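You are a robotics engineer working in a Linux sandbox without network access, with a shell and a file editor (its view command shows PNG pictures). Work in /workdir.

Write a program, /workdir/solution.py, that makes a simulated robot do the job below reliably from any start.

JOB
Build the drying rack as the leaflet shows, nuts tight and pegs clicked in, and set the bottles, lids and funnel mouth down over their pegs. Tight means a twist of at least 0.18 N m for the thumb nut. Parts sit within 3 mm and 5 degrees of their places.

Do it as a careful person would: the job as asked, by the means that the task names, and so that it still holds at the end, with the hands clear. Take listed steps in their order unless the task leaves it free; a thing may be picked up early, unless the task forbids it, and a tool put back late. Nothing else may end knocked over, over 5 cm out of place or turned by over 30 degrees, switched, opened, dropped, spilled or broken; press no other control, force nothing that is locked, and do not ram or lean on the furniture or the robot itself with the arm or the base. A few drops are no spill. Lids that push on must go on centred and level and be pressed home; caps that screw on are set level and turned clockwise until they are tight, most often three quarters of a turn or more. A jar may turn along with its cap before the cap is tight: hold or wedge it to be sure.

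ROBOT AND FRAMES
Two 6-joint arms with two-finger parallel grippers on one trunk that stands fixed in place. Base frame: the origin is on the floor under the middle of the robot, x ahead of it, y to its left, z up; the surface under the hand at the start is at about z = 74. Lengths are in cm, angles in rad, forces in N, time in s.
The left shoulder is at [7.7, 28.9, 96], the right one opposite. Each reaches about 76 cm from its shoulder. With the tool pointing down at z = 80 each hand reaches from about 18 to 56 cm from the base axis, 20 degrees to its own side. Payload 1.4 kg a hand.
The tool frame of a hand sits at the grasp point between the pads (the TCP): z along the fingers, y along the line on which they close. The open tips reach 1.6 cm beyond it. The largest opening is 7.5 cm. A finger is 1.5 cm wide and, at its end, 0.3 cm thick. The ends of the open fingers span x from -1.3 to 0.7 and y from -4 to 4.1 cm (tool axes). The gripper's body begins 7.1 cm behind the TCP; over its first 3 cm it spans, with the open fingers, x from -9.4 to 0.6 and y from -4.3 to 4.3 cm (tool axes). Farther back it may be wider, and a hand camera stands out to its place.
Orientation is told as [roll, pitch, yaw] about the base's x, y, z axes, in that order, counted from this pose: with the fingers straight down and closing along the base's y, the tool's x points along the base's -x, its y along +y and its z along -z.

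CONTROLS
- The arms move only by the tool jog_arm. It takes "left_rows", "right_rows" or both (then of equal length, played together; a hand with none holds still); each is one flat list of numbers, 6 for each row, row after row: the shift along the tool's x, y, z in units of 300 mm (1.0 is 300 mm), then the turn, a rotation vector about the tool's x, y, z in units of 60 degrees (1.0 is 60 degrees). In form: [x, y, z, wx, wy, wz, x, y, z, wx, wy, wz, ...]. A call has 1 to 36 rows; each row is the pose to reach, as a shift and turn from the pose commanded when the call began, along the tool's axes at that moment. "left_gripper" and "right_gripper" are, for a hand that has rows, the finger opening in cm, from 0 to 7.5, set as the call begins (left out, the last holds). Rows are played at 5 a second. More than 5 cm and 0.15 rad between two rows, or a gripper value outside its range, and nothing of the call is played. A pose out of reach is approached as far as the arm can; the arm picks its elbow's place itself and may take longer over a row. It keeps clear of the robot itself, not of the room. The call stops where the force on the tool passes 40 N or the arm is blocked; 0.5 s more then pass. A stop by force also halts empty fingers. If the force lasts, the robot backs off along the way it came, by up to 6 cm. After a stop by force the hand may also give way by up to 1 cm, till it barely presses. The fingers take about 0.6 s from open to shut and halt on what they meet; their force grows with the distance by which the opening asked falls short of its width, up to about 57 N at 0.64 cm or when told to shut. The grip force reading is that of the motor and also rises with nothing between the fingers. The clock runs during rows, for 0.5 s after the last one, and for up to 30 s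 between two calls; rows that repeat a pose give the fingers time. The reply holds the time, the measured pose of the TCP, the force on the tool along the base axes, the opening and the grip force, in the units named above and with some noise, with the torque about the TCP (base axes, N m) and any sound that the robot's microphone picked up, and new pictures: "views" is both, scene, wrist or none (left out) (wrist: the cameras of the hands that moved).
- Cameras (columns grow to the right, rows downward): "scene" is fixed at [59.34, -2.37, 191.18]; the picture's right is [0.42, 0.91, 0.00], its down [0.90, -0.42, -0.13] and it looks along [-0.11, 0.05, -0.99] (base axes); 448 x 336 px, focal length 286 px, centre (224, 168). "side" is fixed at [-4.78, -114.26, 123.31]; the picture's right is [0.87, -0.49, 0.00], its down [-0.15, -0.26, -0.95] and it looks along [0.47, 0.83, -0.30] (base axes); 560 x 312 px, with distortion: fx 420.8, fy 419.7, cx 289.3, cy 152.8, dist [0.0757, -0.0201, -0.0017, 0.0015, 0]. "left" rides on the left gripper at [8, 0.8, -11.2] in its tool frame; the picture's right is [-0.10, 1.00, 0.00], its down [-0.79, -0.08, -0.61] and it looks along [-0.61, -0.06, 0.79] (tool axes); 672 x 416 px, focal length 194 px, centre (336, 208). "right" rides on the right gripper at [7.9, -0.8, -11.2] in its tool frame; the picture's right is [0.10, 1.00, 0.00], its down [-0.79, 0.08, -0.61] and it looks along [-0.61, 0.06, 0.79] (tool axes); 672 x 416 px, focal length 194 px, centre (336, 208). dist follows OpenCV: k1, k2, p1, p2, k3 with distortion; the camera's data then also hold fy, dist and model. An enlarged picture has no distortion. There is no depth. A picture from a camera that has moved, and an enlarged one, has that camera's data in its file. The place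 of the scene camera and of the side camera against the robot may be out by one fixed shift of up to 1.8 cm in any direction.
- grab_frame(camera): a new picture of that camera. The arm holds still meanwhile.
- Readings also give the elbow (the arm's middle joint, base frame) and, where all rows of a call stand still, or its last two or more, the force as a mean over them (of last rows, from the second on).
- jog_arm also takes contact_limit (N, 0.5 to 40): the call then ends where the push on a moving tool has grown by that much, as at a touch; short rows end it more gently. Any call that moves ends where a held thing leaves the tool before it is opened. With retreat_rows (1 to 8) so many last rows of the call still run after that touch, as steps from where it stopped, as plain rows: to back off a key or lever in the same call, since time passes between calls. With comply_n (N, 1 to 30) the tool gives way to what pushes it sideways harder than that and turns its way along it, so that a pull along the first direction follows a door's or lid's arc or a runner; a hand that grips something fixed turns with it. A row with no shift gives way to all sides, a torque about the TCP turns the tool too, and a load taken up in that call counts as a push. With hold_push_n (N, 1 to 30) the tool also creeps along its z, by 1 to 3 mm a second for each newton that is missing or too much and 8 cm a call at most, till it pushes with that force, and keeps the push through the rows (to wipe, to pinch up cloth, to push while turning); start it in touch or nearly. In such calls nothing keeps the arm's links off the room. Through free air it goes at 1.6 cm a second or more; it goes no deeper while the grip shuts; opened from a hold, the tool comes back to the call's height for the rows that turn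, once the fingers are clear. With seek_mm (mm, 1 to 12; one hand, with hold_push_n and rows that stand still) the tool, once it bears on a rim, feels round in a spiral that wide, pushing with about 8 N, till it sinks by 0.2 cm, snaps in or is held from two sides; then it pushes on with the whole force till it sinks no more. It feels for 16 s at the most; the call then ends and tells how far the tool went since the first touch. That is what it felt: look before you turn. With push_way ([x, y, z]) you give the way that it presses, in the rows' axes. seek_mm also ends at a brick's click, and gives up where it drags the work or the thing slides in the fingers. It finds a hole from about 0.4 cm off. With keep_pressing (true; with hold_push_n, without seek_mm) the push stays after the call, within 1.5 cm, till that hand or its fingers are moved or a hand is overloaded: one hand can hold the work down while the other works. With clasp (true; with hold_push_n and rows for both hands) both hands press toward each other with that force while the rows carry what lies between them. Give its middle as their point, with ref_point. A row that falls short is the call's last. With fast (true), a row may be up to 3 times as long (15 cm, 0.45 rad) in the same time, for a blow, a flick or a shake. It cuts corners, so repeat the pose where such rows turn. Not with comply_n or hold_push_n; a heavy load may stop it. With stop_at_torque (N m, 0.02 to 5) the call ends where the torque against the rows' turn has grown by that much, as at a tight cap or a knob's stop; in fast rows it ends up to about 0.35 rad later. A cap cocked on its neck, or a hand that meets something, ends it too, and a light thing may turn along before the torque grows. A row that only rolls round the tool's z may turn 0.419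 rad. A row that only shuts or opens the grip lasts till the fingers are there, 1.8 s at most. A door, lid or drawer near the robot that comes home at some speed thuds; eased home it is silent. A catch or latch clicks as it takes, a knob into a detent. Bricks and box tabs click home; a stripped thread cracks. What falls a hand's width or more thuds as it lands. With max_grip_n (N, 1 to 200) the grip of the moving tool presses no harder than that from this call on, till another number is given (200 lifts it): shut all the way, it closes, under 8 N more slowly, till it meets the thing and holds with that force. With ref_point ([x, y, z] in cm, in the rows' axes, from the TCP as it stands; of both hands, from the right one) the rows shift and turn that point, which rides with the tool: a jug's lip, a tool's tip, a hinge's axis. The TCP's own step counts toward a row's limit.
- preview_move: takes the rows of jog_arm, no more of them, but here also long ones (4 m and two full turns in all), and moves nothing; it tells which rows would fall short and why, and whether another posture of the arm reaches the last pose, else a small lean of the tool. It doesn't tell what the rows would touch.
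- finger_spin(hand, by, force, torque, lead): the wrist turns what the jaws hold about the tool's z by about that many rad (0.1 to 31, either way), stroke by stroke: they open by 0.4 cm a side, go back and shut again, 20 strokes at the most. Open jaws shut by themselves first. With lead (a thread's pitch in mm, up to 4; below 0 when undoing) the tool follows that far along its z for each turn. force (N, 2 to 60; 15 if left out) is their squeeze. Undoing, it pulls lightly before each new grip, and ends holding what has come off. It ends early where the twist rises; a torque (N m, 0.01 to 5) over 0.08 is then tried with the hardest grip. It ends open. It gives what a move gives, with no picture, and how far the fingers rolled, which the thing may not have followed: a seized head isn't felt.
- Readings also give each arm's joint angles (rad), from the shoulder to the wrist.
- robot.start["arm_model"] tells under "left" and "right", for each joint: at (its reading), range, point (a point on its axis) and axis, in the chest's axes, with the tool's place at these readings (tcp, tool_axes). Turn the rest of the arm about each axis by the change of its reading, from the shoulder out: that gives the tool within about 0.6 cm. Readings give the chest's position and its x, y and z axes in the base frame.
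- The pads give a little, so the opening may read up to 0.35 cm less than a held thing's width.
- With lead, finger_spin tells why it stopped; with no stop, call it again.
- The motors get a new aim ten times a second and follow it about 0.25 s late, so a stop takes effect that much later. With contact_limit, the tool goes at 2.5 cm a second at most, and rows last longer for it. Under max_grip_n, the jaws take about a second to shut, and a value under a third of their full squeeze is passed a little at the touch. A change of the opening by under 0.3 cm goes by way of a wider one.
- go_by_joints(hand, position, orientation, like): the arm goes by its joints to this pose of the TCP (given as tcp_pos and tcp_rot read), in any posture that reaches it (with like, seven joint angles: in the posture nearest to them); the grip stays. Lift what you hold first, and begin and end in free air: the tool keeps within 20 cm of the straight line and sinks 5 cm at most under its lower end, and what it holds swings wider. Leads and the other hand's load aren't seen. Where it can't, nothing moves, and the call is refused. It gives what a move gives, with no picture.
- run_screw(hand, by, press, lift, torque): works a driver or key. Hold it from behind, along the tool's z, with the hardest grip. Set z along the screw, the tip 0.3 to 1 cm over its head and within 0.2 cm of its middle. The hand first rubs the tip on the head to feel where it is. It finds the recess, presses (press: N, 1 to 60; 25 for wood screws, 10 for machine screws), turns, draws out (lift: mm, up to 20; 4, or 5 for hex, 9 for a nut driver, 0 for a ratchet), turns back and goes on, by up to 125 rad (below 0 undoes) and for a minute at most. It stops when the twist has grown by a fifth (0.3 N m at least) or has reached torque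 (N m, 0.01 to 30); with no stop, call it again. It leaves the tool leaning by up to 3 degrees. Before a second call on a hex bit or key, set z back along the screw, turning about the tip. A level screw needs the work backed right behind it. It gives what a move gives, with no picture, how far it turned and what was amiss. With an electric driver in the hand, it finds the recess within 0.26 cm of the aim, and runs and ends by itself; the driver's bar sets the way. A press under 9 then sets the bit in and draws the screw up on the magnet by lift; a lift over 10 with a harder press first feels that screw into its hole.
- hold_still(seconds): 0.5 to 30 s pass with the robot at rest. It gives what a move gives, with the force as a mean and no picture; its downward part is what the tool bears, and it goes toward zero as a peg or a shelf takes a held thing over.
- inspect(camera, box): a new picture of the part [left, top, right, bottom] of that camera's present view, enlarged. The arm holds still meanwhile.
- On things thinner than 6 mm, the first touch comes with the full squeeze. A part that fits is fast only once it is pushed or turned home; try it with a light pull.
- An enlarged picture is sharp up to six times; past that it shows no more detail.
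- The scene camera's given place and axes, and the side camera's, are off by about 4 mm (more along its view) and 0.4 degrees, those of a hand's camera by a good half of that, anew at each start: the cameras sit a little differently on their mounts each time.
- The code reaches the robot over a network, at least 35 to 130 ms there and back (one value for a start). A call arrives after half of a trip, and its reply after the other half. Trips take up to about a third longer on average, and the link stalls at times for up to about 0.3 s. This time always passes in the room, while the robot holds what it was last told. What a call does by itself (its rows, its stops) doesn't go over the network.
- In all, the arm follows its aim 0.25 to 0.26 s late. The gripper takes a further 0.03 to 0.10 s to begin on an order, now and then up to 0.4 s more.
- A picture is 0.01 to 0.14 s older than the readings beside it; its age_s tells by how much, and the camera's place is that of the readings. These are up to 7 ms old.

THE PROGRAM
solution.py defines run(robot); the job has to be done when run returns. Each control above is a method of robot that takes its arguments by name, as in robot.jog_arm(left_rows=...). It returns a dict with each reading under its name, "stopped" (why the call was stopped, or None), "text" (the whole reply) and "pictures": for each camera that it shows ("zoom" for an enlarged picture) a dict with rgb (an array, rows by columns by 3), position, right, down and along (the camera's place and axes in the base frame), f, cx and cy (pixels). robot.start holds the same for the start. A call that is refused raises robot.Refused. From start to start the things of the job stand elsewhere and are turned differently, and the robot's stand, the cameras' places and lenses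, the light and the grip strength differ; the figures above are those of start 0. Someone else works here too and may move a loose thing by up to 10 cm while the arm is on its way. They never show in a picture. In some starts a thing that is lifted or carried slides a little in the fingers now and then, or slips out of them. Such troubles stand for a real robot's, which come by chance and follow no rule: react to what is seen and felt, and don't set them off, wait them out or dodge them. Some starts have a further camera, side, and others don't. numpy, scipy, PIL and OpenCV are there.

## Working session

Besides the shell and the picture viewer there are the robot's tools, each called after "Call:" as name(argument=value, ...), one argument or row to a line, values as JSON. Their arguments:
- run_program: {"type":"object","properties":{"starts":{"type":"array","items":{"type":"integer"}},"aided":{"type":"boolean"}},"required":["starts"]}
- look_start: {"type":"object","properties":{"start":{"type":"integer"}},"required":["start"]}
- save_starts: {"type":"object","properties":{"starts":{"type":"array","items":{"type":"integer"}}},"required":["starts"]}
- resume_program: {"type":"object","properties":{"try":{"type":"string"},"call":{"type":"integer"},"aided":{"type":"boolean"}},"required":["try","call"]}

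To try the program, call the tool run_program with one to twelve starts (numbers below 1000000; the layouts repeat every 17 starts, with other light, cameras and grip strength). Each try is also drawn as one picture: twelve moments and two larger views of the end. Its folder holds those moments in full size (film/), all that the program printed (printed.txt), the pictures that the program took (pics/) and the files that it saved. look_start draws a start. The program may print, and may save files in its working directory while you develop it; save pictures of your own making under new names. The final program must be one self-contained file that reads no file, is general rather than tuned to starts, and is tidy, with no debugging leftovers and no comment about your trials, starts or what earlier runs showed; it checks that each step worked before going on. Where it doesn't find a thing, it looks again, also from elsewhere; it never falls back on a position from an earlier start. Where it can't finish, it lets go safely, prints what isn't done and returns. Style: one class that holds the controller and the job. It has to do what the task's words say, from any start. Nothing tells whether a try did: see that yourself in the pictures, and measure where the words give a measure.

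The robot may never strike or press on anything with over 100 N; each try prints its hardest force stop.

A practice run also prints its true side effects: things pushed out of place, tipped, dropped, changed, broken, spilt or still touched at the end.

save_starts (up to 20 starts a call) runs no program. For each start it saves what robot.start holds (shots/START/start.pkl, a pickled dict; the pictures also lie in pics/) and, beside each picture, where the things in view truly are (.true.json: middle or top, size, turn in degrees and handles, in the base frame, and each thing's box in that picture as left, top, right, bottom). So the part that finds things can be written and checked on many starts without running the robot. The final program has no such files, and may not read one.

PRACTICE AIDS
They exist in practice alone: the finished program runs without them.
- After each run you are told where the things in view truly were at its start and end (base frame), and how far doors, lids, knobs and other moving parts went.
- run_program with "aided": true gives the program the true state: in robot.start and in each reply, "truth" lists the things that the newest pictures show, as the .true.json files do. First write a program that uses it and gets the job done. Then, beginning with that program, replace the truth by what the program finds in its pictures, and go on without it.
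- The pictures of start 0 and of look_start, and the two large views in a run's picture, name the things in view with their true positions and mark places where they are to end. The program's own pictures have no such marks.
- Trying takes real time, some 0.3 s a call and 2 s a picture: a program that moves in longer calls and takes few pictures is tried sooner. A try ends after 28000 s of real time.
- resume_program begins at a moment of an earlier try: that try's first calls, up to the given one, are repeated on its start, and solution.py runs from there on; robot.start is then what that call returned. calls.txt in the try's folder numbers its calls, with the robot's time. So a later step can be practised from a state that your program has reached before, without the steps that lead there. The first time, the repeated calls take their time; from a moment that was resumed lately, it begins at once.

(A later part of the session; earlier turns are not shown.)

```bash
cd /workdir; ls -la src dev; wc -l src/*.py
```

```text
dev:
total 312
drwxr-xr-x 4 agent agent   4096 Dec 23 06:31 .
drwxr-xr-x 8 agent agent   4096 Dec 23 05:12 ..
drwxr-xr-x 2 agent agent   4096 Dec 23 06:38 __pycache__
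-rw-r--r-- 1 agent agent   3102 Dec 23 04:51 base0.py
-rwxr-xr-x 1 agent agent    300 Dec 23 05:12 build.sh
drwxr-xr-x 2 agent agent   4096 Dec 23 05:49 cal
-rw-r--r-- 1 agent agent   2523 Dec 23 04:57 cal1.py
-rw-r--r-- 1 agent agent   2524 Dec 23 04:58 cal2.py
-rw-r--r-- 1 agent agent   2156 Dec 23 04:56 cam.py
-rw-r--r-- 1 agent agent    745 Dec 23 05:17 data.py
-rw-r--r-- 1 agent agent   2446 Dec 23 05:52 dbg.py
-rw-r--r-- 1 agent agent    178 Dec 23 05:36 ed.py
-rw-r--r-- 1 agent agent   2310 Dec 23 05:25 fitshape.py
-rw-r--r-- 1 agent agent   1416 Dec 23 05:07 grid.py
-rw-r--r-- 1 agent agent    950 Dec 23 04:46 k0.py
-rw-r--r-- 1 agent agent   2984 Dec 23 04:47 kin.py
-rwxr-xr-x 1 agent agent    120 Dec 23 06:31 last.sh
-rw-r--r-- 1 agent agent    487 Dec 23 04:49 mont.py
-rw-r--r-- 1 agent agent 151283 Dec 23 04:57 obs1.pkl
-rw-r--r-- 1 agent agent   3428 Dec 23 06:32 off.py
-rwxr-xr-x 1 agent agent    119 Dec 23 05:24 py
-rw-r--r-- 1 agent agent  69073 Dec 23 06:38 sol.py
-rw-r--r-- 1 agent agent   1427 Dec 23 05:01 stiff.py
-rw-r--r-- 1 agent agent    143 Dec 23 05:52 t_a.py
-rw-r--r-- 1 agent agent   1265 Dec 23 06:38 t_b.py
-rw-r--r-- 1 agent agent   2032 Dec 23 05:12 t_data.py

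src:
total 104
drwxr-xr-x 2 agent agent  4096 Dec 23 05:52 .
drwxr-xr-x 8 agent agent  4096 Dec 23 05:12 ..
-rw-r--r-- 1 agent agent  2176 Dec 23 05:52 10_head.py
-rw-r--r-- 1 agent agent  2784 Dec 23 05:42 15_helpers.py
-rw-r--r-- 1 agent agent  6892 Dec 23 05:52 17_shapes.py
-rw-r--r-- 1 agent agent   887 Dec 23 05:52 20_init.py
-rw-r--r-- 1 agent agent 10842 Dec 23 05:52 30_arm.py
-rw-r--r-- 1 agent agent 12719 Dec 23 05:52 40_vision.py
-rw-r--r-- 1 agent agent  5699 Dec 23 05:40 45_calib.py
-rw-r--r-- 1 agent agent  5852 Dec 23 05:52 50_find.py
-rw-r--r-- 1 agent agent  4431 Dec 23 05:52 55_survey.py
-rw-r--r-- 1 agent agent  8097 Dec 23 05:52 60_plan.py
-rw-r--r-- 1 agent agent  6977 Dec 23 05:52 70_hand.py
-rw-r--r-- 1 agent agent  1671 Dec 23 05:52 80_job.py
-rw-r--r-- 1 agent agent    46 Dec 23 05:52 99_run.py
   42 src/10_head.py
   79 src/15_helpers.py
  105 src/17_shapes.py
   22 src/20_init.py
  192 src/30_arm.py
  206 src/40_vision.py
   83 src/45_calib.py
   99 src/50_find.py
   74 src/55_survey.py
  118 src/60_plan.py
  132 src/70_hand.py
   32 src/80_job.py
    3 src/99_run.py
 1187 total
```

```bash
cd /workdir; cat src/10_head.py src/15_helpers.py src/17_shapes.py src/20_init.py
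```

```text
"""Builds the drying rack with two soft arms and puts the bottles, funnel and lids on it.

Lengths are in cm and angles in rad. Poses are 4 x 4 matrices in the base frame. A round part's
frame has its origin in the end that is to point down, and its z along the part.
"""
import itertools
from types import SimpleNamespace as Record

import cv2
import numpy as np
from scipy.optimize import least_squares
from scipy.spatial import ConvexHull
from scipy.spatial.transform import Rotation

DEG = np.pi / 180
UP = np.array([0.0, 0.0, 1.0])
TABLE = 74.0
CELL = 0.25
DICE = np.random.default_rng(0).standard_normal((600, 6)) * np.linspace(0, 1.4, 600)[:, None]
GRID = np.stack(np.meshgrid(np.arange(12, 88, CELL), np.arange(-78, 78, CELL), indexing="ij"), -1)

# The arms. Joints are counted alike on both: yaw, shoulder, elbow, wrist pitch, wrist yaw, roll.
SIDE = {"left": 1.0, "right": -1.0}
LINKS = np.array([[0, 0, 0], [2, 0, 0], [0, 0, 26.4], [24.5, 0, 6], [7.4, 0, 0], [0, 0, 0]], float)
JOINT_AXES = (2, 1, 1, 1, 2, 0)
JOINT_LOW = np.array([-1.9, -1.53, -1.06, -1.535, -1.535, -2.055])
JOINT_HIGH = np.array([1.9, 2.05, 1.48, 1.535, 1.535, 2.055])
FLANGE = np.array([[0, 0, 1, 16.63], [0, 1, 0, 0], [-1, 0, 0, -4.4], [0, 0, 0, 1]], float)
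FINGERS_DOWN = np.diag([-1.0, 1.0, -1.0])
LINK_MASSES = (0.0, 1.24, 0.85, 0.46, 0.35, 0.65)  # kg
STIFFNESS = np.array([80.0, 80.0, 80.0, 20.0, 20.0, 20.0])  # N m / rad
DEAD_BAND = np.array([0.2, 0.62, 0.38, 0.36, 0.38, 0.26]) * DEG  # a little under the true friction
FLEX = np.array([0.0, 0.05, 0.1, 0.6, 0.6, 0.0]) * DEG  # unread bending per N m
YAW_PLAY = 0.16 * DEG  # unread backlash of the first joint, to either side
BASE_TILT = np.array([0, 0, 0, 0, -0.8 * DEG, 0])
PARKED = np.array([1.15, -0.25, 0.35, 1.25, 0.0, 0.0])
# From where a hand looks the table over: ahead of and beside the pan, height, yaw outward and tilt.
STATIONS = ((-19, 44, 95, 10, 0), (-5, 38, 94, 45, 25), (1, 34, 94, 0, 25), (-6, 28, 95, -65, 15), (-5, 18, 94, -20, 25),
            (-12, 14, 94, 45, 20), (-20, 16, 96, -15, 0))
CAMERAS = {"left": [7.96, 0.78, -11.21, -0.496, -0.548, 1.602], "right": [7.94, -0.79, -11.16, -0.533, -0.484, 1.415]}



def unit(v):
    return v / np.sqrt((v * v).sum(-1, keepdims=True) + 1e-24)


def turn(vector):
    """The rotation matrices of rotation vectors."""
    return Rotation.from_rotvec(vector).as_matrix()


def frame(position=(0, 0, 0), rotation=np.eye(3)):
    """Poses from positions and rotation matrices."""
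    position, rotation = np.asarray(position, float), np.asarray(rotation, float)
    pose = np.zeros(np.broadcast_shapes(position.shape[:-1], rotation.shape[:-2]) + (4, 4))
    pose[..., :3, :3], pose[..., :3, 3], pose[..., 3, 3] = rotation, position, 1
    return pose


def invert(pose):
    back = np.swapaxes(pose[..., :3, :3], -1, -2)
    return frame(-(back @ pose[..., :3, 3:])[..., 0], back)


def carry(pose, points):
    """Points given in a pose's frame, in the frame that the pose is given in."""
    points = np.asarray(points, float)
    moved = np.atleast_2d(points) @ np.swapaxes(pose[..., :3, :3], -1, -2) + pose[..., None, :3, 3]
    return moved[..., 0, :] if points.ndim == 1 else moved


def raised(pose, height):
    return frame(height * UP) @ pose


def nudged(pose, step):
    """A pose shifted by step[:3] and turned about its own origin by step[3:], in base axes."""
    step = np.asarray(step, float)
    return frame(pose[..., :3, 3] + step[..., :3], turn(step[..., 3:]) @ pose[..., :3, :3])


def difference(goal, pose):
    """The step that nudges pose into goal."""
    spin = Rotation.from_matrix(goal[..., :3, :3] @ np.swapaxes(pose[..., :3, :3], -1, -2))
    return np.concatenate([goal[..., :3, 3] - pose[..., :3, 3], spin.as_rotvec()], -1)


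def along(position, axis):
    """A pose whose z is the given axis."""
    axis = unit(np.asarray(axis, float))
    side = unit(np.cross([0, 1, 0] if abs(axis[2]) > 0.9 else UP, axis))
    return frame(position, np.stack([side, np.cross(axis, side), axis], 1))


def level(x, y, z, yaw=0.0):
    return frame([x, y, z], turn(yaw * UP))


def yaw_of(pose):
    return np.arctan2(pose[1, 0], pose[0, 0])


def spread(shift, spin, rise=None, yaw=None):
    """The covariance of a pose from its deviations: sideways, tilting, and up and about the vertical."""
    return np.diag(np.square([shift, shift, shift if rise is None else rise, spin, spin, spin if yaw is None else yaw]))


def swung(doubt, pivot, pose):
    """The covariance of a pose that rides on a pivot with this covariance."""
    lever = np.eye(6)
    lever[:3, 3:] = np.cross(np.eye(3), pose[:3, 3] - pivot[:3, 3]).T
    return lever @ doubt @ lever.T


def peaks(values, apart, count, least):
    """The indices of the highest local maxima of a map."""
    tops = np.argwhere((values >= cv2.dilate(values, np.ones((2 * apart + 1,) * 2, np.uint8))) & (values > least))
    return tops[np.argsort(-values[tuple(tops.T)])[:count]]


def solid(corners):
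    """A convex piece of a shape: its corners, its planes, and its edges with the two planes of each."""
    corners = np.asarray(corners, float)
    hull = ConvexHull(corners)
    planes, names = np.unique(hull.equations.round(6), axis=0, return_inverse=True)
    names = names.ravel()
    faces, places = np.nonzero(names[:, None] < names[hull.neighbors])
    ends = hull.simplices[faces[:, None], (places[:, None] + [1, 2]) % 3]
    middle = (corners.min(0) + corners.max(0)) / 2
    return Record(corners=corners, planes=planes, edges=corners[ends], middle=middle,
                  sides=np.c_[names[faces], names[hull.neighbors[faces, places]]],
                  radius=np.linalg.norm(corners - middle, axis=1).max())


def circle(count):
    angles = (np.arange(count) + 0.5) * 2 * np.pi / count
    return np.c_[np.cos(angles), np.sin(angles), np.zeros(count)]


def lathe(*profile, sides=36, at=(0, 0, 0)):
    """A round piece from pairs of height and radius."""
    return solid(np.vstack([circle(sides) * radius + height * UP + at for height, radius in profile]))


def box(xs, ys, zs):
    return solid(list(itertools.product(xs, ys, zs)))


def basin(length, width, corner, height, flare):
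    centres = np.sign(circle(32)) * [length / 2 - corner, width / 2 - corner, 0]
    return solid(np.vstack([centres + circle(32) * corner + height * UP, centres + circle(32) * (corner - flare)]))


def skin(piece, spacing):
    """Points spread over a piece's surface."""
    low, high = piece.corners.min(0), piece.corners.max(0)
    axes = [np.linspace(a, b, 2 + int((b - a) / spacing)) for a, b in zip(low, high)]
    points = np.array(list(itertools.product(*axes)))
    depths = (points @ piece.planes[:, :3].T + piece.planes[:, 3]).max(1)
    return np.vstack([points[(depths > -0.6) & (depths < 0.3)], piece.corners[::1 + len(piece.corners) // 30]])


def shape(tint, *pieces, holes=(), crisp_above=-np.inf):
    """Tint weighs the logarithms of red, green and blue so that the thing outscores what is around it."""
    corners = np.vstack([piece.corners for piece in pieces])
    middle = (corners.min(0) + corners.max(0)) / 2
    return Record(tint=np.array(tint, float), pieces=pieces, holes=np.reshape(holes, (-1, 4)), corners=corners,
                  crisp_above=crisp_above, length=corners[:, 2].max(), radius=np.linalg.norm(corners[:, :2], axis=1).max(),
                  middle=middle, bound=np.linalg.norm(corners - middle, axis=1).max())


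# The deck's frame lies in its top face, with x along it and y toward the row of four holes.
# The pan's frame has the same axes as the seated deck, and lies on the table.
STUD_HOLES = [(x, 0.0, 0.0) for x in (14.2, -14.2)]
LONG_HOLES = [(x, 3.1, 0.0) for x in (-9.3, -3.1, 3.1, 9.3)]
SHORT_HOLES = [(x, -3.8, 0.0) for x in (-7.0, 0.0, 7.0)]
TAB = np.array([0, -0.5, 0])
BLOCK_HOLES = [(-2.6, y, 0.0) for y in (7.5, 2.5, -2.5)] + [(2.6, y, 0.0) for y in (7.5, 2.5, -2.5, -7.5)]
LANDMARK_HEIGHTS = {"pan": TABLE, "deck": TABLE + 1.8, "block": TABLE + 1.95}
COUNTS = {"funnel": 1, "lid": 3, "bottle": 3, "nut": 2, "short peg": 3, "long peg": 4}
BULGES = {"funnel": 1.0, "lid": 1.3, "bottle": 4.8, "nut": 1.0, "short peg": 1.5, "long peg": 1.5}  # along a part
SURE = {"funnel": 0.4, "lid": 0.4, "bottle": 0.4, "nut": 0.4, "short peg": 0.4, "long peg": 0.3}
DECK_HEIGHT = 2.8  # of the seated deck's top over the table
CLOSE = {"deck": 0.4, "funnel": 0.3, "lid": 0.3, "bottle": 0.3, "nut": 0.3, "short peg": 0.3, "long peg": 0.25}
STEM = lathe((0, 0.33), (0.13, 0.45), (1.08, 0.45))
COLLAR = lathe((1.03, 0.95), (1.9, 0.95), (2.2, 0.45))
SHAPES = {
    "pan": shape([-0.8, -0.8, -0.8], basin(34, 15.6, 2.5, 2.0, 0.3), crisp_above=1.8),
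    "deck": shape([-1.2, 2.4, -1.2], box((-15.8, 15.8), (-6.38, 6.38), (-1.2, 0)), box((-2.1, 2.1), (-1, 0), (0, 2)),
                  holes=[hole + (0.46,) for hole in STUD_HOLES] + [hole + (0.485,) for hole in LONG_HOLES + SHORT_HOLES]),
    "block": shape([1.5, 0, -1.5], box((-4.19, 4.19), (-9.81, 9.81), (-1.33, 0)), holes=[hole + (0.52,) for hole in BLOCK_HOLES]),
    "tray": shape([0, 0, 0], box((-17.3, 17.3), (-12.3, 12.3), (0, 0.6)),
                  *[box((-17.3, 17.3), (12.3 * side, 11.9 * side), (0, 0.9)) for side in (1, -1)],
                  *[box((17.3 * side, 16.9 * side), (-12.3, 12.3), (0, 0.9)) for side in (1, -1)]),
    "leaflet": shape([0, 0, 0], solid([(x, y, z) for x, z in ((0, 0), (14.7, 26.6), (16, 0)) for y in (-21.2, 21.2)])),
    "plan": shape([-0.8, -0.8, -0.8], solid([(0.485 * slope + thick, y, 0.875 * slope) for slope in (1.4, 8.3)
                                             for y in (-18, -2.5) for thick in (0, 0.05)])),  # printed on the leaflet
    "stand": shape([0, 0, 0], box((-15, 15.3), (-41.5, 41.5), (80, 89.3)),
                   *[lathe((89, 6), (100, 6), sides=12, at=(6, y, 0)) for y in (-30, 30)]),
    "nut": shape([-0.7, -0.7, -0.7], lathe((0, 1.0), (0.45, 1.0)), lathe((0.4, 1.38), (1.55, 1.38))),
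    "long peg": shape([0, 0, 0], STEM, COLLAR, lathe((2.1, 0.445), (6.62, 0.4), (6.9, 0.25))),
    "short peg": shape([0.8, 0.4, -1.2], STEM, COLLAR, lathe((2.1, 0.46), (3.0, 0.385), (3.28, 0.27))),
    "bottle": shape([-2.5, 0.5, 2.0], lathe((0, 1.48), (1.2, 1.48)), lathe((1.1, 1.48), (2.03, 2.12), (8.72, 2.12))),
    "funnel": shape([1.6, -1.0, -0.6], lathe((0, 2.64), (0.5, 2.6), (3.76, 0.6)), lathe((3.66, 0.6), (6.6, 0.53))),
    "lid": shape([-1.0, -0.6, 1.6], lathe((0, 1.77), (2.52, 1.77), (2.68, 1.64))),
}

# The hand in the tool frame: the finger on the side of +y when shut, and the parts behind the fingers.
FINGER = solid([(x, y, z) for z, thick, xs in ((1.6, 0.3, (0.6, -0.65)), (0.0, 0.55, (0.6, -2.0)), (-2.0, 1.1, (0.6, -4.0)),
                                                (-5.3, 2.4, (0.6, -9.6))) for x in xs for y in (0, thick)])
PALM = box((-9.6, 0.6), (-4.3, 4.3), (-8.3, -5.3))
WRIST = lathe((-19, 3.2), (-8.3, 2.9), sides=12, at=(-4.4, 0, 0))
CAMERA_ARM = box((-1.7, 9.8), (-1.9, 1.9), (-13.3, -10.9))
TIP_POINTS = np.array([(x, y, z) for z, thick, back in ((1.6, 0.3, -0.65), (0.9, 0.4, -1.25), (0, 0.55, -2), (-1, 0.8, -3))
                       for x in np.linspace(0.6, back, 2 + int(-back * 1.3)) for y in (0, thick)])
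ROOT_POINTS = np.array([(x, y, z) for z, thick, back in ((-2.2, 1.2, -4.3), (-3.5, 1.7, -6.2), (-4.6, 2.2, -8.6))
                        for x in np.linspace(0.6, back, 2 + int(-back * 0.6)) for y in (0, thick)])
BODY_POINTS = np.vstack([skin(PALM, 1.9), skin(WRIST, 2.6), skin(CAMERA_ARM, 1.9)])

# Where a part may be pinched: from and to which height, and its radius there.
BANDS = {"deck": [(0.1, 2.0, 0.5)], "nut": [(0.4, 1.55, 1.38)], "long peg": [(2.3, 6.4, 0.43), (1.03, 1.9, 0.95)],
         "short peg": [(2.25, 3.05, 0.42), (1.03, 1.9, 0.95)], "bottle": [(2.2, 8.6, 2.12)], "funnel": [(3.9, 6.5, 0.57)],
         "lid": [(0.0, 2.5, 1.77)]}


class Failed(Exception):
    """A step of the job could not be done."""


class DryingRack:
    """The controller and the job."""

    def __init__(self, robot):
        self.robot = robot
        self.arms = {name: Record(name=name, joints=np.zeros(6), offsets=np.zeros(6), base=np.zeros(6), mount=np.zeros(6), play=0.0,
                                  bias=np.zeros(6), lean=np.zeros(6), held=None) for name in SIDE}
        self.heard = ""
        self.scene_error = np.zeros(6)
        self.things = [Record(kind="stand", pose=np.eye(4))]
        self.grasp_sets = {}
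        self.lenses = {}
        self.read(robot.start)
        for name, arm in self.arms.items():
            arm.command, arm.play = arm.joints.copy(), 0.0
            self.lenses[name] = self.keep(robot.start["pictures"][name], arm)
        self.lenses["scene"] = self.keep(robot.start["pictures"]["scene"])
```

```bash
cd /workdir; cat src/30_arm.py src/40_vision.py
```

```text
    # ------------------------------------------------------------------ kinematics

    @staticmethod
    def joint_frames(hand, joints):
        """The frames of the six joints and, last, of the tool. Works on stacks of postures."""
        joints = np.asarray(joints, float)
        pose, frames = frame([6, 30 * SIDE[hand], 96]), []
        for index, axis in enumerate(JOINT_AXES):
            link = frame(np.broadcast_to(LINKS[index], joints.shape[:-1] + (3,)))
            a, b = (axis + 1) % 3, (axis + 2) % 3
            link[..., a, a] = link[..., b, b] = np.cos(joints[..., index])
            link[..., b, a] = np.sin(joints[..., index])
            link[..., a, b] = -link[..., b, a]
            pose = pose @ link
            frames.append(pose)
        return frames + [pose @ FLANGE]

    def forward(self, hand, joints):
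        return self.joint_frames(hand, joints)[-1]

    @staticmethod
    def inverse(hand, tool):
        """The joint angles that give tool poses, and how far these keep from the joints' ends."""
        wrist = (tool @ invert(FLANGE))[..., :3, 3] - [6, 30 * SIDE[hand], 96]
        yaw = np.arctan2(wrist[..., 1], wrist[..., 0])
        cos, sin = np.cos(yaw), np.sin(yaw)
        x, y, z = (tool[..., :3, index] for index in range(3))
        swing = np.arcsin(np.clip(cos * z[..., 1] - sin * z[..., 0], -1, 1))
        pitch = np.arctan2(-z[..., 2], cos * z[..., 0] + sin * z[..., 1])
        normal = np.stack([np.sin(pitch) * cos, np.sin(pitch) * sin, np.cos(pitch)], -1)
        roll = np.arctan2((y * normal).sum(-1), -(x * normal).sum(-1))
        out = np.hypot(wrist[..., 0], wrist[..., 1]) - LINKS[1, 0] - LINKS[4, 0] * np.cos(pitch)
        high = wrist[..., 2] + LINKS[4, 0] * np.sin(pitch)
        upper, lower = np.linalg.norm(LINKS[2:4], axis=1)
        bend = np.arccos(np.clip((out ** 2 + high ** 2 - upper ** 2 - lower ** 2) / (2 * upper * lower), -1, 1))
        shoulder = np.arctan2(out, high) - np.arctan2(lower * np.sin(bend), upper + lower * np.cos(bend))
        elbow = bend - np.arctan2(LINKS[3, 0], LINKS[3, 2])
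        joints = np.stack([yaw, shoulder, elbow, pitch - shoulder - elbow, swing, roll], -1)
        return joints, np.minimum(joints - JOINT_LOW, JOINT_HIGH - joints).min(-1)

    def jacobian(self, hand, joints, point):
        """Shift (cm) of a point given in the tool's frame, and the tool's turn, per rad of each joint."""
        frames = self.joint_frames(hand, joints)
        axes = np.array([frames[index][:3, axis] for index, axis in enumerate(JOINT_AXES)])
        levers = carry(frames[6], point) - np.array([pose[:3, 3] for pose in frames[:6]])
        return np.hstack([np.cross(axes, levers), axes]).T

    def bending(self, hand, joints):
        """How far the arm's own weight bends each joint beyond its reading."""
        frames = self.joint_frames(hand, joints)
        origins = [pose[..., :3, 3] for pose in frames]
        middles = [(origins[index] + origins[index + 1]) / 2 for index in range(5)]
        middles.append(carry(frames[5], [7, 0, 0]))
        torques = []
        for index, axis in enumerate(JOINT_AXES):
            moment = sum(LINK_MASSES[k] * (middles[k] - origins[index]) for k in range(index, 6))
            torques.append((np.cross(moment, -0.0981 * UP) * frames[index][..., :3, axis]).sum(-1))
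        return FLEX * np.stack(torques, -1)

    def true_joints(self, arm, joints):
        return joints + arm.offsets + self.bending(arm.name, joints) + np.eye(6)[0] * arm.play

    @staticmethod
    def footing(arm):
        """What takes an arm from where it is told to stand to where it truly stands."""
        foot = frame([6, 30 * SIDE[arm.name], 96])
        return nudged(foot, arm.base + BASE_TILT) @ invert(foot)

    def tool(self, arm, joints=None):
        """Where the tool truly is, now or at these joint readings."""
        return self.footing(arm) @ self.forward(arm.name, self.true_joints(arm, arm.joints if joints is None else joints))

    def joints_for(self, arm, tool):
        """The joint readings at which the tool truly has these poses, and their room to the ends."""
        joints, room = self.inverse(arm.name, invert(self.footing(arm)) @ tool)
        joints = joints - arm.offsets - self.bending(arm.name, joints)
        return joints, np.minimum(room + 0.05, np.minimum(joints - JOINT_LOW, JOINT_HIGH - joints).min(-1))

    # ------------------------------------------------------------------ motion

    def note_joints(self, arm, joints):
        arm.play = np.clip(arm.play - (joints[0] - arm.joints[0]), -YAW_PLAY, YAW_PLAY)
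        arm.joints = joints

    def read(self, reply):
        """Takes in the readings of a reply."""
        self.reply = reply
        for name, arm in self.arms.items():
            if name + "_tcp_pos" in reply:
                rotation = Rotation.from_euler("xyz", reply[name + "_tcp_rot"]).as_matrix() @ FINGERS_DOWN
                self.note_joints(arm, self.inverse(name, frame(reply[name + "_tcp_pos"], rotation))[0])
                arm.gap = reply[name + "_finger_gap"]
                arm.force = np.array(reply[name + "_ft_force"])
                arm.moment = np.array(reply[name + "_moment"])
        return reply

    def play(self, arm, commands, grip=None, **options):
        """Sends joint commands, one a row, as rows of jog_arm. Tells whether all of them ran."""
        commands = np.clip(np.atleast_2d(commands), JOINT_LOW, JOINT_HIGH)
        poses = self.forward(arm.name, np.vstack([arm.command, commands]))
        steps = difference(poses[1:], poses[:-1])
        pieces = np.ceil(np.maximum(np.linalg.norm(steps[:, :3], axis=1) / 4.8,
                                    np.linalg.norm(steps[:, 3:], axis=1) / 0.144) + 1e-6).astype(int)
        commands = np.vstack([np.linspace(a, b, count + 1)[1:] for a, b, count
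                              in zip(np.vstack([arm.command, commands]), commands, pieces)])
        if grip is not None:
            options[arm.name + "_gripper"] = float(np.clip(grip, 0, 7.5))
        self.heard = ""
        while len(commands):
            poses = invert(self.forward(arm.name, arm.command)) @ self.forward(arm.name, commands[:36])
            rows = difference(poses, np.eye(4))
            far = np.flatnonzero(np.linalg.norm(rows[:, 3:], axis=1) > 2.7)
            rows = rows[:far[0]] if len(far) else rows
            options[arm.name + "_rows"] = (rows / np.repeat([30, 60 * DEG], 3)).ravel().tolist()
            reply = self.read(self.robot.jog_arm(**options))
            self.heard += reply["text"].lower()
            arm.command, commands = commands[len(rows) - 1], commands[len(rows):]
            if reply["stopped"] or "out of reach" in reply["text"]:
                arm.command, arm.bias, arm.lean = arm.joints.copy(), np.zeros(6), np.zeros(6)
                return False
        return True

    def follow(self, arm, path, speed=20.0, grip=None, rest=0, learn=True, push=None, **options):
        """Moves through postures, easing in and out, with the command led ahead of the friction.

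        Push is a point on the tool and the downward forces there at the start and the end, in N.
        """
        path = np.vstack([arm.joints, path])
        dense = np.vstack([path[:1]] + [np.linspace(a, b, 7)[1:] for a, b in zip(path, path[1:])])
        poses = self.forward(arm.name, dense)
        steps = difference(poses[1:], poses[:-1])
        clock = np.r_[0, np.cumsum(1e-6 + np.maximum(np.linalg.norm(steps[:, :3], axis=1) / speed,
                                                     np.linalg.norm(steps[:, 3:], axis=1) / 0.68))]
        ramp = min(0.5, clock[-1])
        times = np.linspace(0, clock[-1] + ramp, int(np.ceil((clock[-1] + ramp) * 5)) + 1)[1:]
        done = (times ** 2 - np.maximum(times - ramp, 0) ** 2 - np.maximum(times - clock[-1], 0) ** 2) / (2 * ramp)
        wanted = np.stack([np.interp(done, clock, dense[:, index]) for index in range(6)], 1)
        commands, turning_point, lean = [], arm.joints.copy(), arm.lean.copy()
        for joints in wanted:
            moved = np.abs(joints - turning_point) > 0.035 * DEG
            lean = np.where(moved, np.sign(joints - turning_point), lean)
            turning_point = np.where(moved, joints, turning_point)
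            commands.append(joints + arm.bias + lean * DEAD_BAND)
        commands = np.array(commands + commands[-1:] * rest)
        if push is not None:
            forces = np.interp(np.arange(1, len(commands) + 1), [0, max(1, len(commands) - 1)], push[1:])
            for command, force in zip(commands, forces):
                command -= force * self.jacobian(arm.name, command, push[0])[2] / 100 / STIFFNESS
        if not self.play(arm, commands, grip, **options):
            return False
        arm.lean = lean
        if learn and push is None:
            arm.bias = np.clip(arm.command - arm.joints - lean * DEAD_BAND, -2.5 * DEG, 2.5 * DEG)
        return True

    def line(self, arm, goal, start=None):
        """The postures on a straight way of the tool."""
        start = self.tool(arm) if start is None else start
        step = difference(goal, start)
        count = 1 + int(np.linalg.norm(step[:3]) / 1.5 + np.linalg.norm(step[3:]) / 0.15)
        path = self.joints_for(arm, nudged(start, np.arange(1, count + 1)[:, None] / count * step))[0]
        shift = path[-1, 0] - arm.joints[0] - arm.play
        path[:, 0] -= -np.sign(shift) * YAW_PLAY if abs(shift) > 0.035 * DEG else arm.play
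        return path

    def slide(self, arm, goal, speed=8.0, **options):
        return self.follow(arm, self.line(arm, goal), speed, **options)

    def settle(self, arm, goal, within=0.08, tries=4):
        """Corrects the tool's place in free air till it is this near to the goal."""
        for _ in range(tries):
            miss = difference(goal, self.tool(arm))
            if np.linalg.norm(miss[:3]) + 3 * np.linalg.norm(miss[3:]) < within:
                return True
            self.slide(arm, goal)
        return np.linalg.norm(difference(goal, self.tool(arm))[:3]) < 2 * within

    def fingers(self, arm, gap, **options):
        self.play(arm, [arm.command] * 2, gap, **options)

    def anchor(self, arm):
        """Makes the pose that the robot holds as commanded known again. Only in free air."""
        tool = self.forward(arm.name, arm.joints)
        angles = Rotation.from_matrix(tool[:3, :3] @ FINGERS_DOWN).as_euler("xyz")
        command = arm.joints.copy()
        try:
            self.read(self.robot.go_by_joints(hand=arm.name, position=tool[:3, 3].tolist(), orientation=angles.tolist(),
                                              like=self.reply[arm.name + "_joint angles"]))
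        except self.robot.Refused:
            return
        arm.command, arm.bias, arm.lean = command, np.zeros(6), np.zeros(6)

    # ------------------------------------------------------------------ fitting shapes to pictures

    def eye(self, view):
        """The pose of the camera that took a picture: its axes are right, down and along."""
        if view.arm is None:
            return nudged(view.told, self.scene_error)
        tool = self.footing(view.arm) @ self.forward(view.arm.name, view.joints + view.arm.offsets)
        return tool @ self.camera_on(view.arm)

    @staticmethod
    def camera_on(arm):
        return nudged(nudged(np.eye(4), CAMERAS[arm.name]), arm.mount)

    def keep(self, picture, arm=None):
        """A picture, with what is needed to tell later from where it was taken."""
        axes = Rotation.from_matrix(np.c_[picture["right"], picture["down"], picture["along"]]).as_matrix()
        view = Record(arm=arm, told=frame(picture["position"], axes), focal=picture["f"], rgb=picture["rgb"],
                      centre=np.array([picture["cx"], picture["cy"]]), size=np.array(picture["rgb"].shape[1::-1]))
        if arm is not None:
            view.joints = self.true_joints(arm, arm.joints) - arm.offsets
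        view.eye = self.eye(view)
        view.hands = [piece for other in self.arms.values() if arm is None or arm is other
                      for piece in self.hand_pieces(invert(view.eye) @ self.tool(other), other.gap)]
        return view

    def look(self, arm=None, points=None, box=None):
        """A new picture from a hand's camera or the scene camera, enlarged round the points or to a box."""
        name = "scene" if arm is None else arm.name
        lens = self.lenses[name]
        if points is not None:
            if arm is not None:
                lens.joints = self.true_joints(arm, arm.joints) - arm.offsets
            lens.eye = self.eye(lens)
            pixels = np.clip(self.project(lens, points)[0], 0, lens.size)
            half = lens.size / 2 * np.clip((np.ptp(pixels, axis=0) / lens.size).max(), 0.2, 1)
            middle = np.clip((pixels.min(0) + pixels.max(0)) / 2, half, lens.size - half)
            box = np.r_[middle - half, middle + half].round() if half[0] < 0.45 * lens.size[0] else None
        if box is None:
            return self.keep(self.robot.grab_frame(camera=name)["pictures"][name], arm)
        return self.keep(self.robot.inspect(camera=name, box=[int(edge) for edge in box])["pictures"]["zoom"], arm)

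    @staticmethod
    def project(view, points):
        """The pixels at which points appear, and their depths."""
        local = (points - view.eye[:3, 3]) @ view.eye[:3, :3]
        return view.focal * local[..., :2] / np.maximum(local[..., 2:], 1e-3) + view.centre, local[..., 2]

    @staticmethod
    def rays(view, pixels):
        flat = (np.asarray(pixels, float) - view.centre) / view.focal
        return unit(np.concatenate([flat, np.ones(flat.shape[:-1] + (1,))], -1)) @ view.eye[:3, :3].T

    def on_plane(self, view, pixels, height):
        """Where the rays through pixels come to a height."""
        rays, origin = self.rays(view, pixels), view.eye[:3, 3]
        return origin + rays * ((height - origin[2]) / np.minimum(rays[..., 2:], -1e-3))

    @staticmethod
    def hides(piece, pose, origin, points, margin=0.0, reach=0.995):
        """Which sight lines from origin to the points run into a piece before this share of their length."""
        origin, ways = (origin - pose[:3, 3]) @ pose[:3, :3], (points - origin) @ pose[:3, :3]
        way = piece.middle - origin
        hidden = (ways @ way) ** 2 > (way @ way - (piece.radius + 2 * margin) ** 2) * (ways ** 2).sum(1)
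        if hidden.any():
            slopes = ways[hidden] @ piece.planes[:, :3].T + 1e-12
            shares = (margin - piece.planes[:, 3] - piece.planes[:, :3] @ origin) / slopes
            enter, leave = np.where(slopes < 0, shares, 0).max(1), np.where(slopes > 0, shares, np.inf).min(1)
            hidden[hidden] = (enter < leave) & (enter < reach)
        return hidden

    @staticmethod
    def hand_pieces(tool, gap):
        """The pieces of a hand with their poses."""
        fingers = [tool @ frame([0, side * gap / 2, 0], np.diag([1, side, 1])) for side in (1, -1)]
        return [(FINGER, fingers[0]), (FINGER, fingers[1]), (PALM, tool), (WRIST, tool)]

    def covered(self, view, points, thing=None):
        """Which points are out of a picture, or behind the hand or another known thing."""
        pixels, depths = self.project(view, points)
        hidden = (depths < 2) | (pixels < 4).any(1) | (pixels > view.size - 4).any(1)
        origin, pieces = view.eye[:3, 3], []
        if hidden.all():
            return hidden
        sights = unit(points[~hidden] - origin)
        for other in self.things:
            if other is not thing and other.pose is not None:
                form = SHAPES[other.kind]
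                way = other.pose[:3, :3] @ form.middle + other.pose[:3, 3] - origin
                if (sights @ way).max() ** 2 > way @ way - form.bound ** 2:
                    pieces += [(piece, other.pose, 0.0) for piece in form.pieces]
        pieces += [(piece, view.eye @ pose, 0.1 if view.arm else 0.8) for piece, pose in view.hands]
        for piece, pose, margin in pieces:
            if not hidden.all():
                hidden[~hidden] = self.hides(piece, pose, origin, points[~hidden], margin, 0.97)
        return hidden

    def outline(self, form, pose, view, count=110):
        """Points on the outline of a shape and on its holes, the outward way at each, and its tint."""
        origin = carry(invert(pose), view.eye[:3, 3])
        edges, normals = [], []
        for piece in form.pieces:
            facing = (piece.planes[:, :3] @ origin + piece.planes[:, 3] > 0)[piece.sides]
            rim = facing[:, 0] != facing[:, 1]
            edges.append(piece.edges[rim])
            normals.append(piece.planes[piece.sides[rim], :3].sum(1))
        edges, normals = np.vstack(edges), np.vstack(normals)
        runs = edges[:, 1] - edges[:, 0]
        marks = np.r_[0, np.cumsum(np.linalg.norm(runs, axis=1))]
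        share, index = np.modf(np.interp((np.arange(count) + 0.5) / count * marks[-1], marks, np.arange(len(marks))))
        index = index.astype(int)
        points = edges[index, 0] + share[:, None] * runs[index]
        outward = unit(np.cross(runs[index], points - origin))
        outward *= np.sign((outward * normals[index]).sum(1))[:, None]
        free = points[:, 2] > form.crisp_above
        for piece in form.pieces:
            free &= ~self.hides(piece, np.eye(4), origin, points + 0.03 * outward, reach=np.inf)
        points, outward = points[free], outward[free]
        tints = np.tile(form.tint, (len(points), 1))
        if len(form.holes) and origin[2] > 0:
            rims = (form.holes[:, None, :3] + form.holes[:, None, 3:] * circle(14)).reshape(-1, 3)
            spokes = np.tile(circle(14), (len(form.holes), 1))
            inward = unit(np.cross(np.cross(UP, spokes), rims - origin))
            inward *= -np.sign((inward * spokes).sum(1))[:, None]
            free = np.all([~self.hides(piece, np.eye(4), origin, rims + 0.02 * UP) for piece in form.pieces], 0)
            points, outward = np.vstack([points, rims[free]]), np.vstack([outward, inward[free]])
            tints = np.vstack([tints, np.ones((free.sum(), 3))])
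        return carry(pose, points), outward @ pose[:3, :3].T, tints

    @staticmethod
    def sample(view, pixels, step):
        """The colours at pixels, blurred to suit this step between them."""
        places = (pixels - 0.5).reshape(len(pixels), -1, 2)
        low = np.clip(places.min((0, 1)) - 2 * step - 2, 0, view.size - 2).astype(int)
        high = np.clip(places.max((0, 1)) + 2 * step + 3, low + 2, view.size).astype(int)
        patch = cv2.GaussianBlur(view.rgb[low[1]:high[1], low[0]:high[0]].astype(np.float32), (0, 0), 0.6 * step)
        colours = cv2.remap(patch, (places - low).astype(np.float32), None, cv2.INTER_CUBIC, None, cv2.BORDER_REPLICATE)
        return np.maximum(colours, 0).reshape(pixels.shape[:-1] + (3,))

    def probe(self, thing, pose, view, doubt, slack=0.0):
        """Looks across a thing's outline as far as its pose is in doubt.

        Gives for each point how it moves across with the pose, and how much each place across looks
        like the thing's edge, both in steps that suit the doubt.
        """
        points, outward, tints = self.outline(SHAPES[thing.kind], pose, view)
        shown = ~self.covered(view, points, thing)
        if shown.sum() < 6:
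            return None
        points, outward, tints = points[shown], outward[shown], tints[shown]
        pixels = self.project(view, points)[0]
        tangents = unit(self.project(view, points + 1e-3 * np.cross(outward, unit(points - view.eye[:3, 3])))[0] - pixels)
        moved = self.project(view, points + 1e-3 * outward)[0] - pixels
        normals = unit(moved - (moved * tangents).sum(1, keepdims=True) * tangents)
        gains = (moved * normals).sum(1, keepdims=True) * 1e3 * outward
        slopes = np.hstack([gains, np.cross(points - pose[:3, 3], gains)])
        spreads = np.sqrt(((slopes @ doubt) * slopes).sum(1))
        step = max(0.75, np.sort(spreads)[len(spreads) * 4 // 5] / 6, slack * np.linalg.norm(gains, axis=1).mean())
        across, beside = np.arange(-18, 19)[:, None, None] * step, np.array([-1.3, 0, 1.3])[:, None] * step
        strips = self.sample(view, pixels[:, None, None] + across * normals[:, None, None]
                             + beside * tangents[:, None, None], step).mean(2)
        contrast = np.linalg.norm(strips[:, 4:-2] - strips[:, 2:-4], axis=2)
        logs = np.log(strips + 12)
        fitting = np.clip(((logs[:, :-6] - logs[:, 6:]) * tints[:, None]).sum(2), 0, 1)
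        if not tints.any():
            fitting = np.clip(1.6 - 4 * np.ptp(logs[:, :-6], axis=2), 0, 1) * np.clip(strips[:, :-6].mean(2) / 30 - 2, 0, 1)
        before, middle, after = contrast[:, :-2], contrast[:, 1:-1], contrast[:, 2:]
        scores = ((middle > before) & (middle >= after)) * middle ** 2 / (middle ** 2 + 14 ** 2) * fitting[:, 1:-1]
        places = np.arange(-14, 15) + 0.5 * (after - before) / np.maximum(2 * middle - before - after, 1e-6)
        return Record(slopes=slopes / step, spreads=spreads / step, scores=scores, step=step,
                      places=np.where(scores > 0, places, 0), points=points, pixels=pixels, normals=normals)

    def locate(self, thing, guess, doubt, views, rounds=4, slack=0.025):
        """Fits a thing's pose to pictures. Doubt is the covariance of the guess, as a step of nudged.

        Gives the pose, what the pictures alone tell of it (an inverse covariance), the share of the
        outline that lies on fitting edges, and the number of outline points in sight.
        """
        pose, prior, search = guess, np.linalg.inv(doubt), doubt
        for count in range(rounds):
            probes = [probe for probe in (self.probe(thing, pose, view, search, slack) for view in views) if probe]
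            if not probes:
                return Record(pose=guess, told=np.zeros((6, 6)), score=0.0, points=0)
            slopes, scores, places = (np.vstack([getattr(probe, name) for probe in probes])
                                      for name in ("slopes", "scores", "places"))
            rows, gone = np.arange(len(scores)), difference(pose, guess)
            step = np.zeros(6)
            if count < rounds - 1:
                smooth = np.pad(cv2.GaussianBlur(scores, (9, 1), 1.3) * 3.2, ((0, 0), (1, 1)))
                few = rows[::1 + len(rows) // 200]
                for narrowing in (1.0, 0.3):
                    steps = step + narrowing * DICE @ np.linalg.cholesky(search).T
                    columns = np.clip(steps @ slopes[few].T + 15.5, 0, 30).astype(int)
                    merit = smooth.take(few * 31 + columns).mean(1)
                    step = steps[np.argmax(merit - 0.012 * (((gone + steps) @ prior) * (gone + steps)).sum(1))]
            for width in (2.0, 1.3, 0.9, 0.9):
                misses = places - (slopes @ step)[:, None]
                likely = scores * np.exp(-0.5 * (misses / width) ** 2)
                best = likely.argmax(1)
                weights = likely[rows, best]
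                told = slopes.T @ (slopes * weights[:, None])
                step = step + np.linalg.solve(told + prior, slopes.T @ (weights * misses[rows, best]) - prior @ (gone + step))
            pose = nudged(pose, step)
            search = np.linalg.inv(told / 150 + np.linalg.inv(search) * 1.5)
        return Record(pose=pose, told=told, score=weights.mean(), points=len(rows), probes=probes, misses=misses[rows, best],
                      weights=weights)
```

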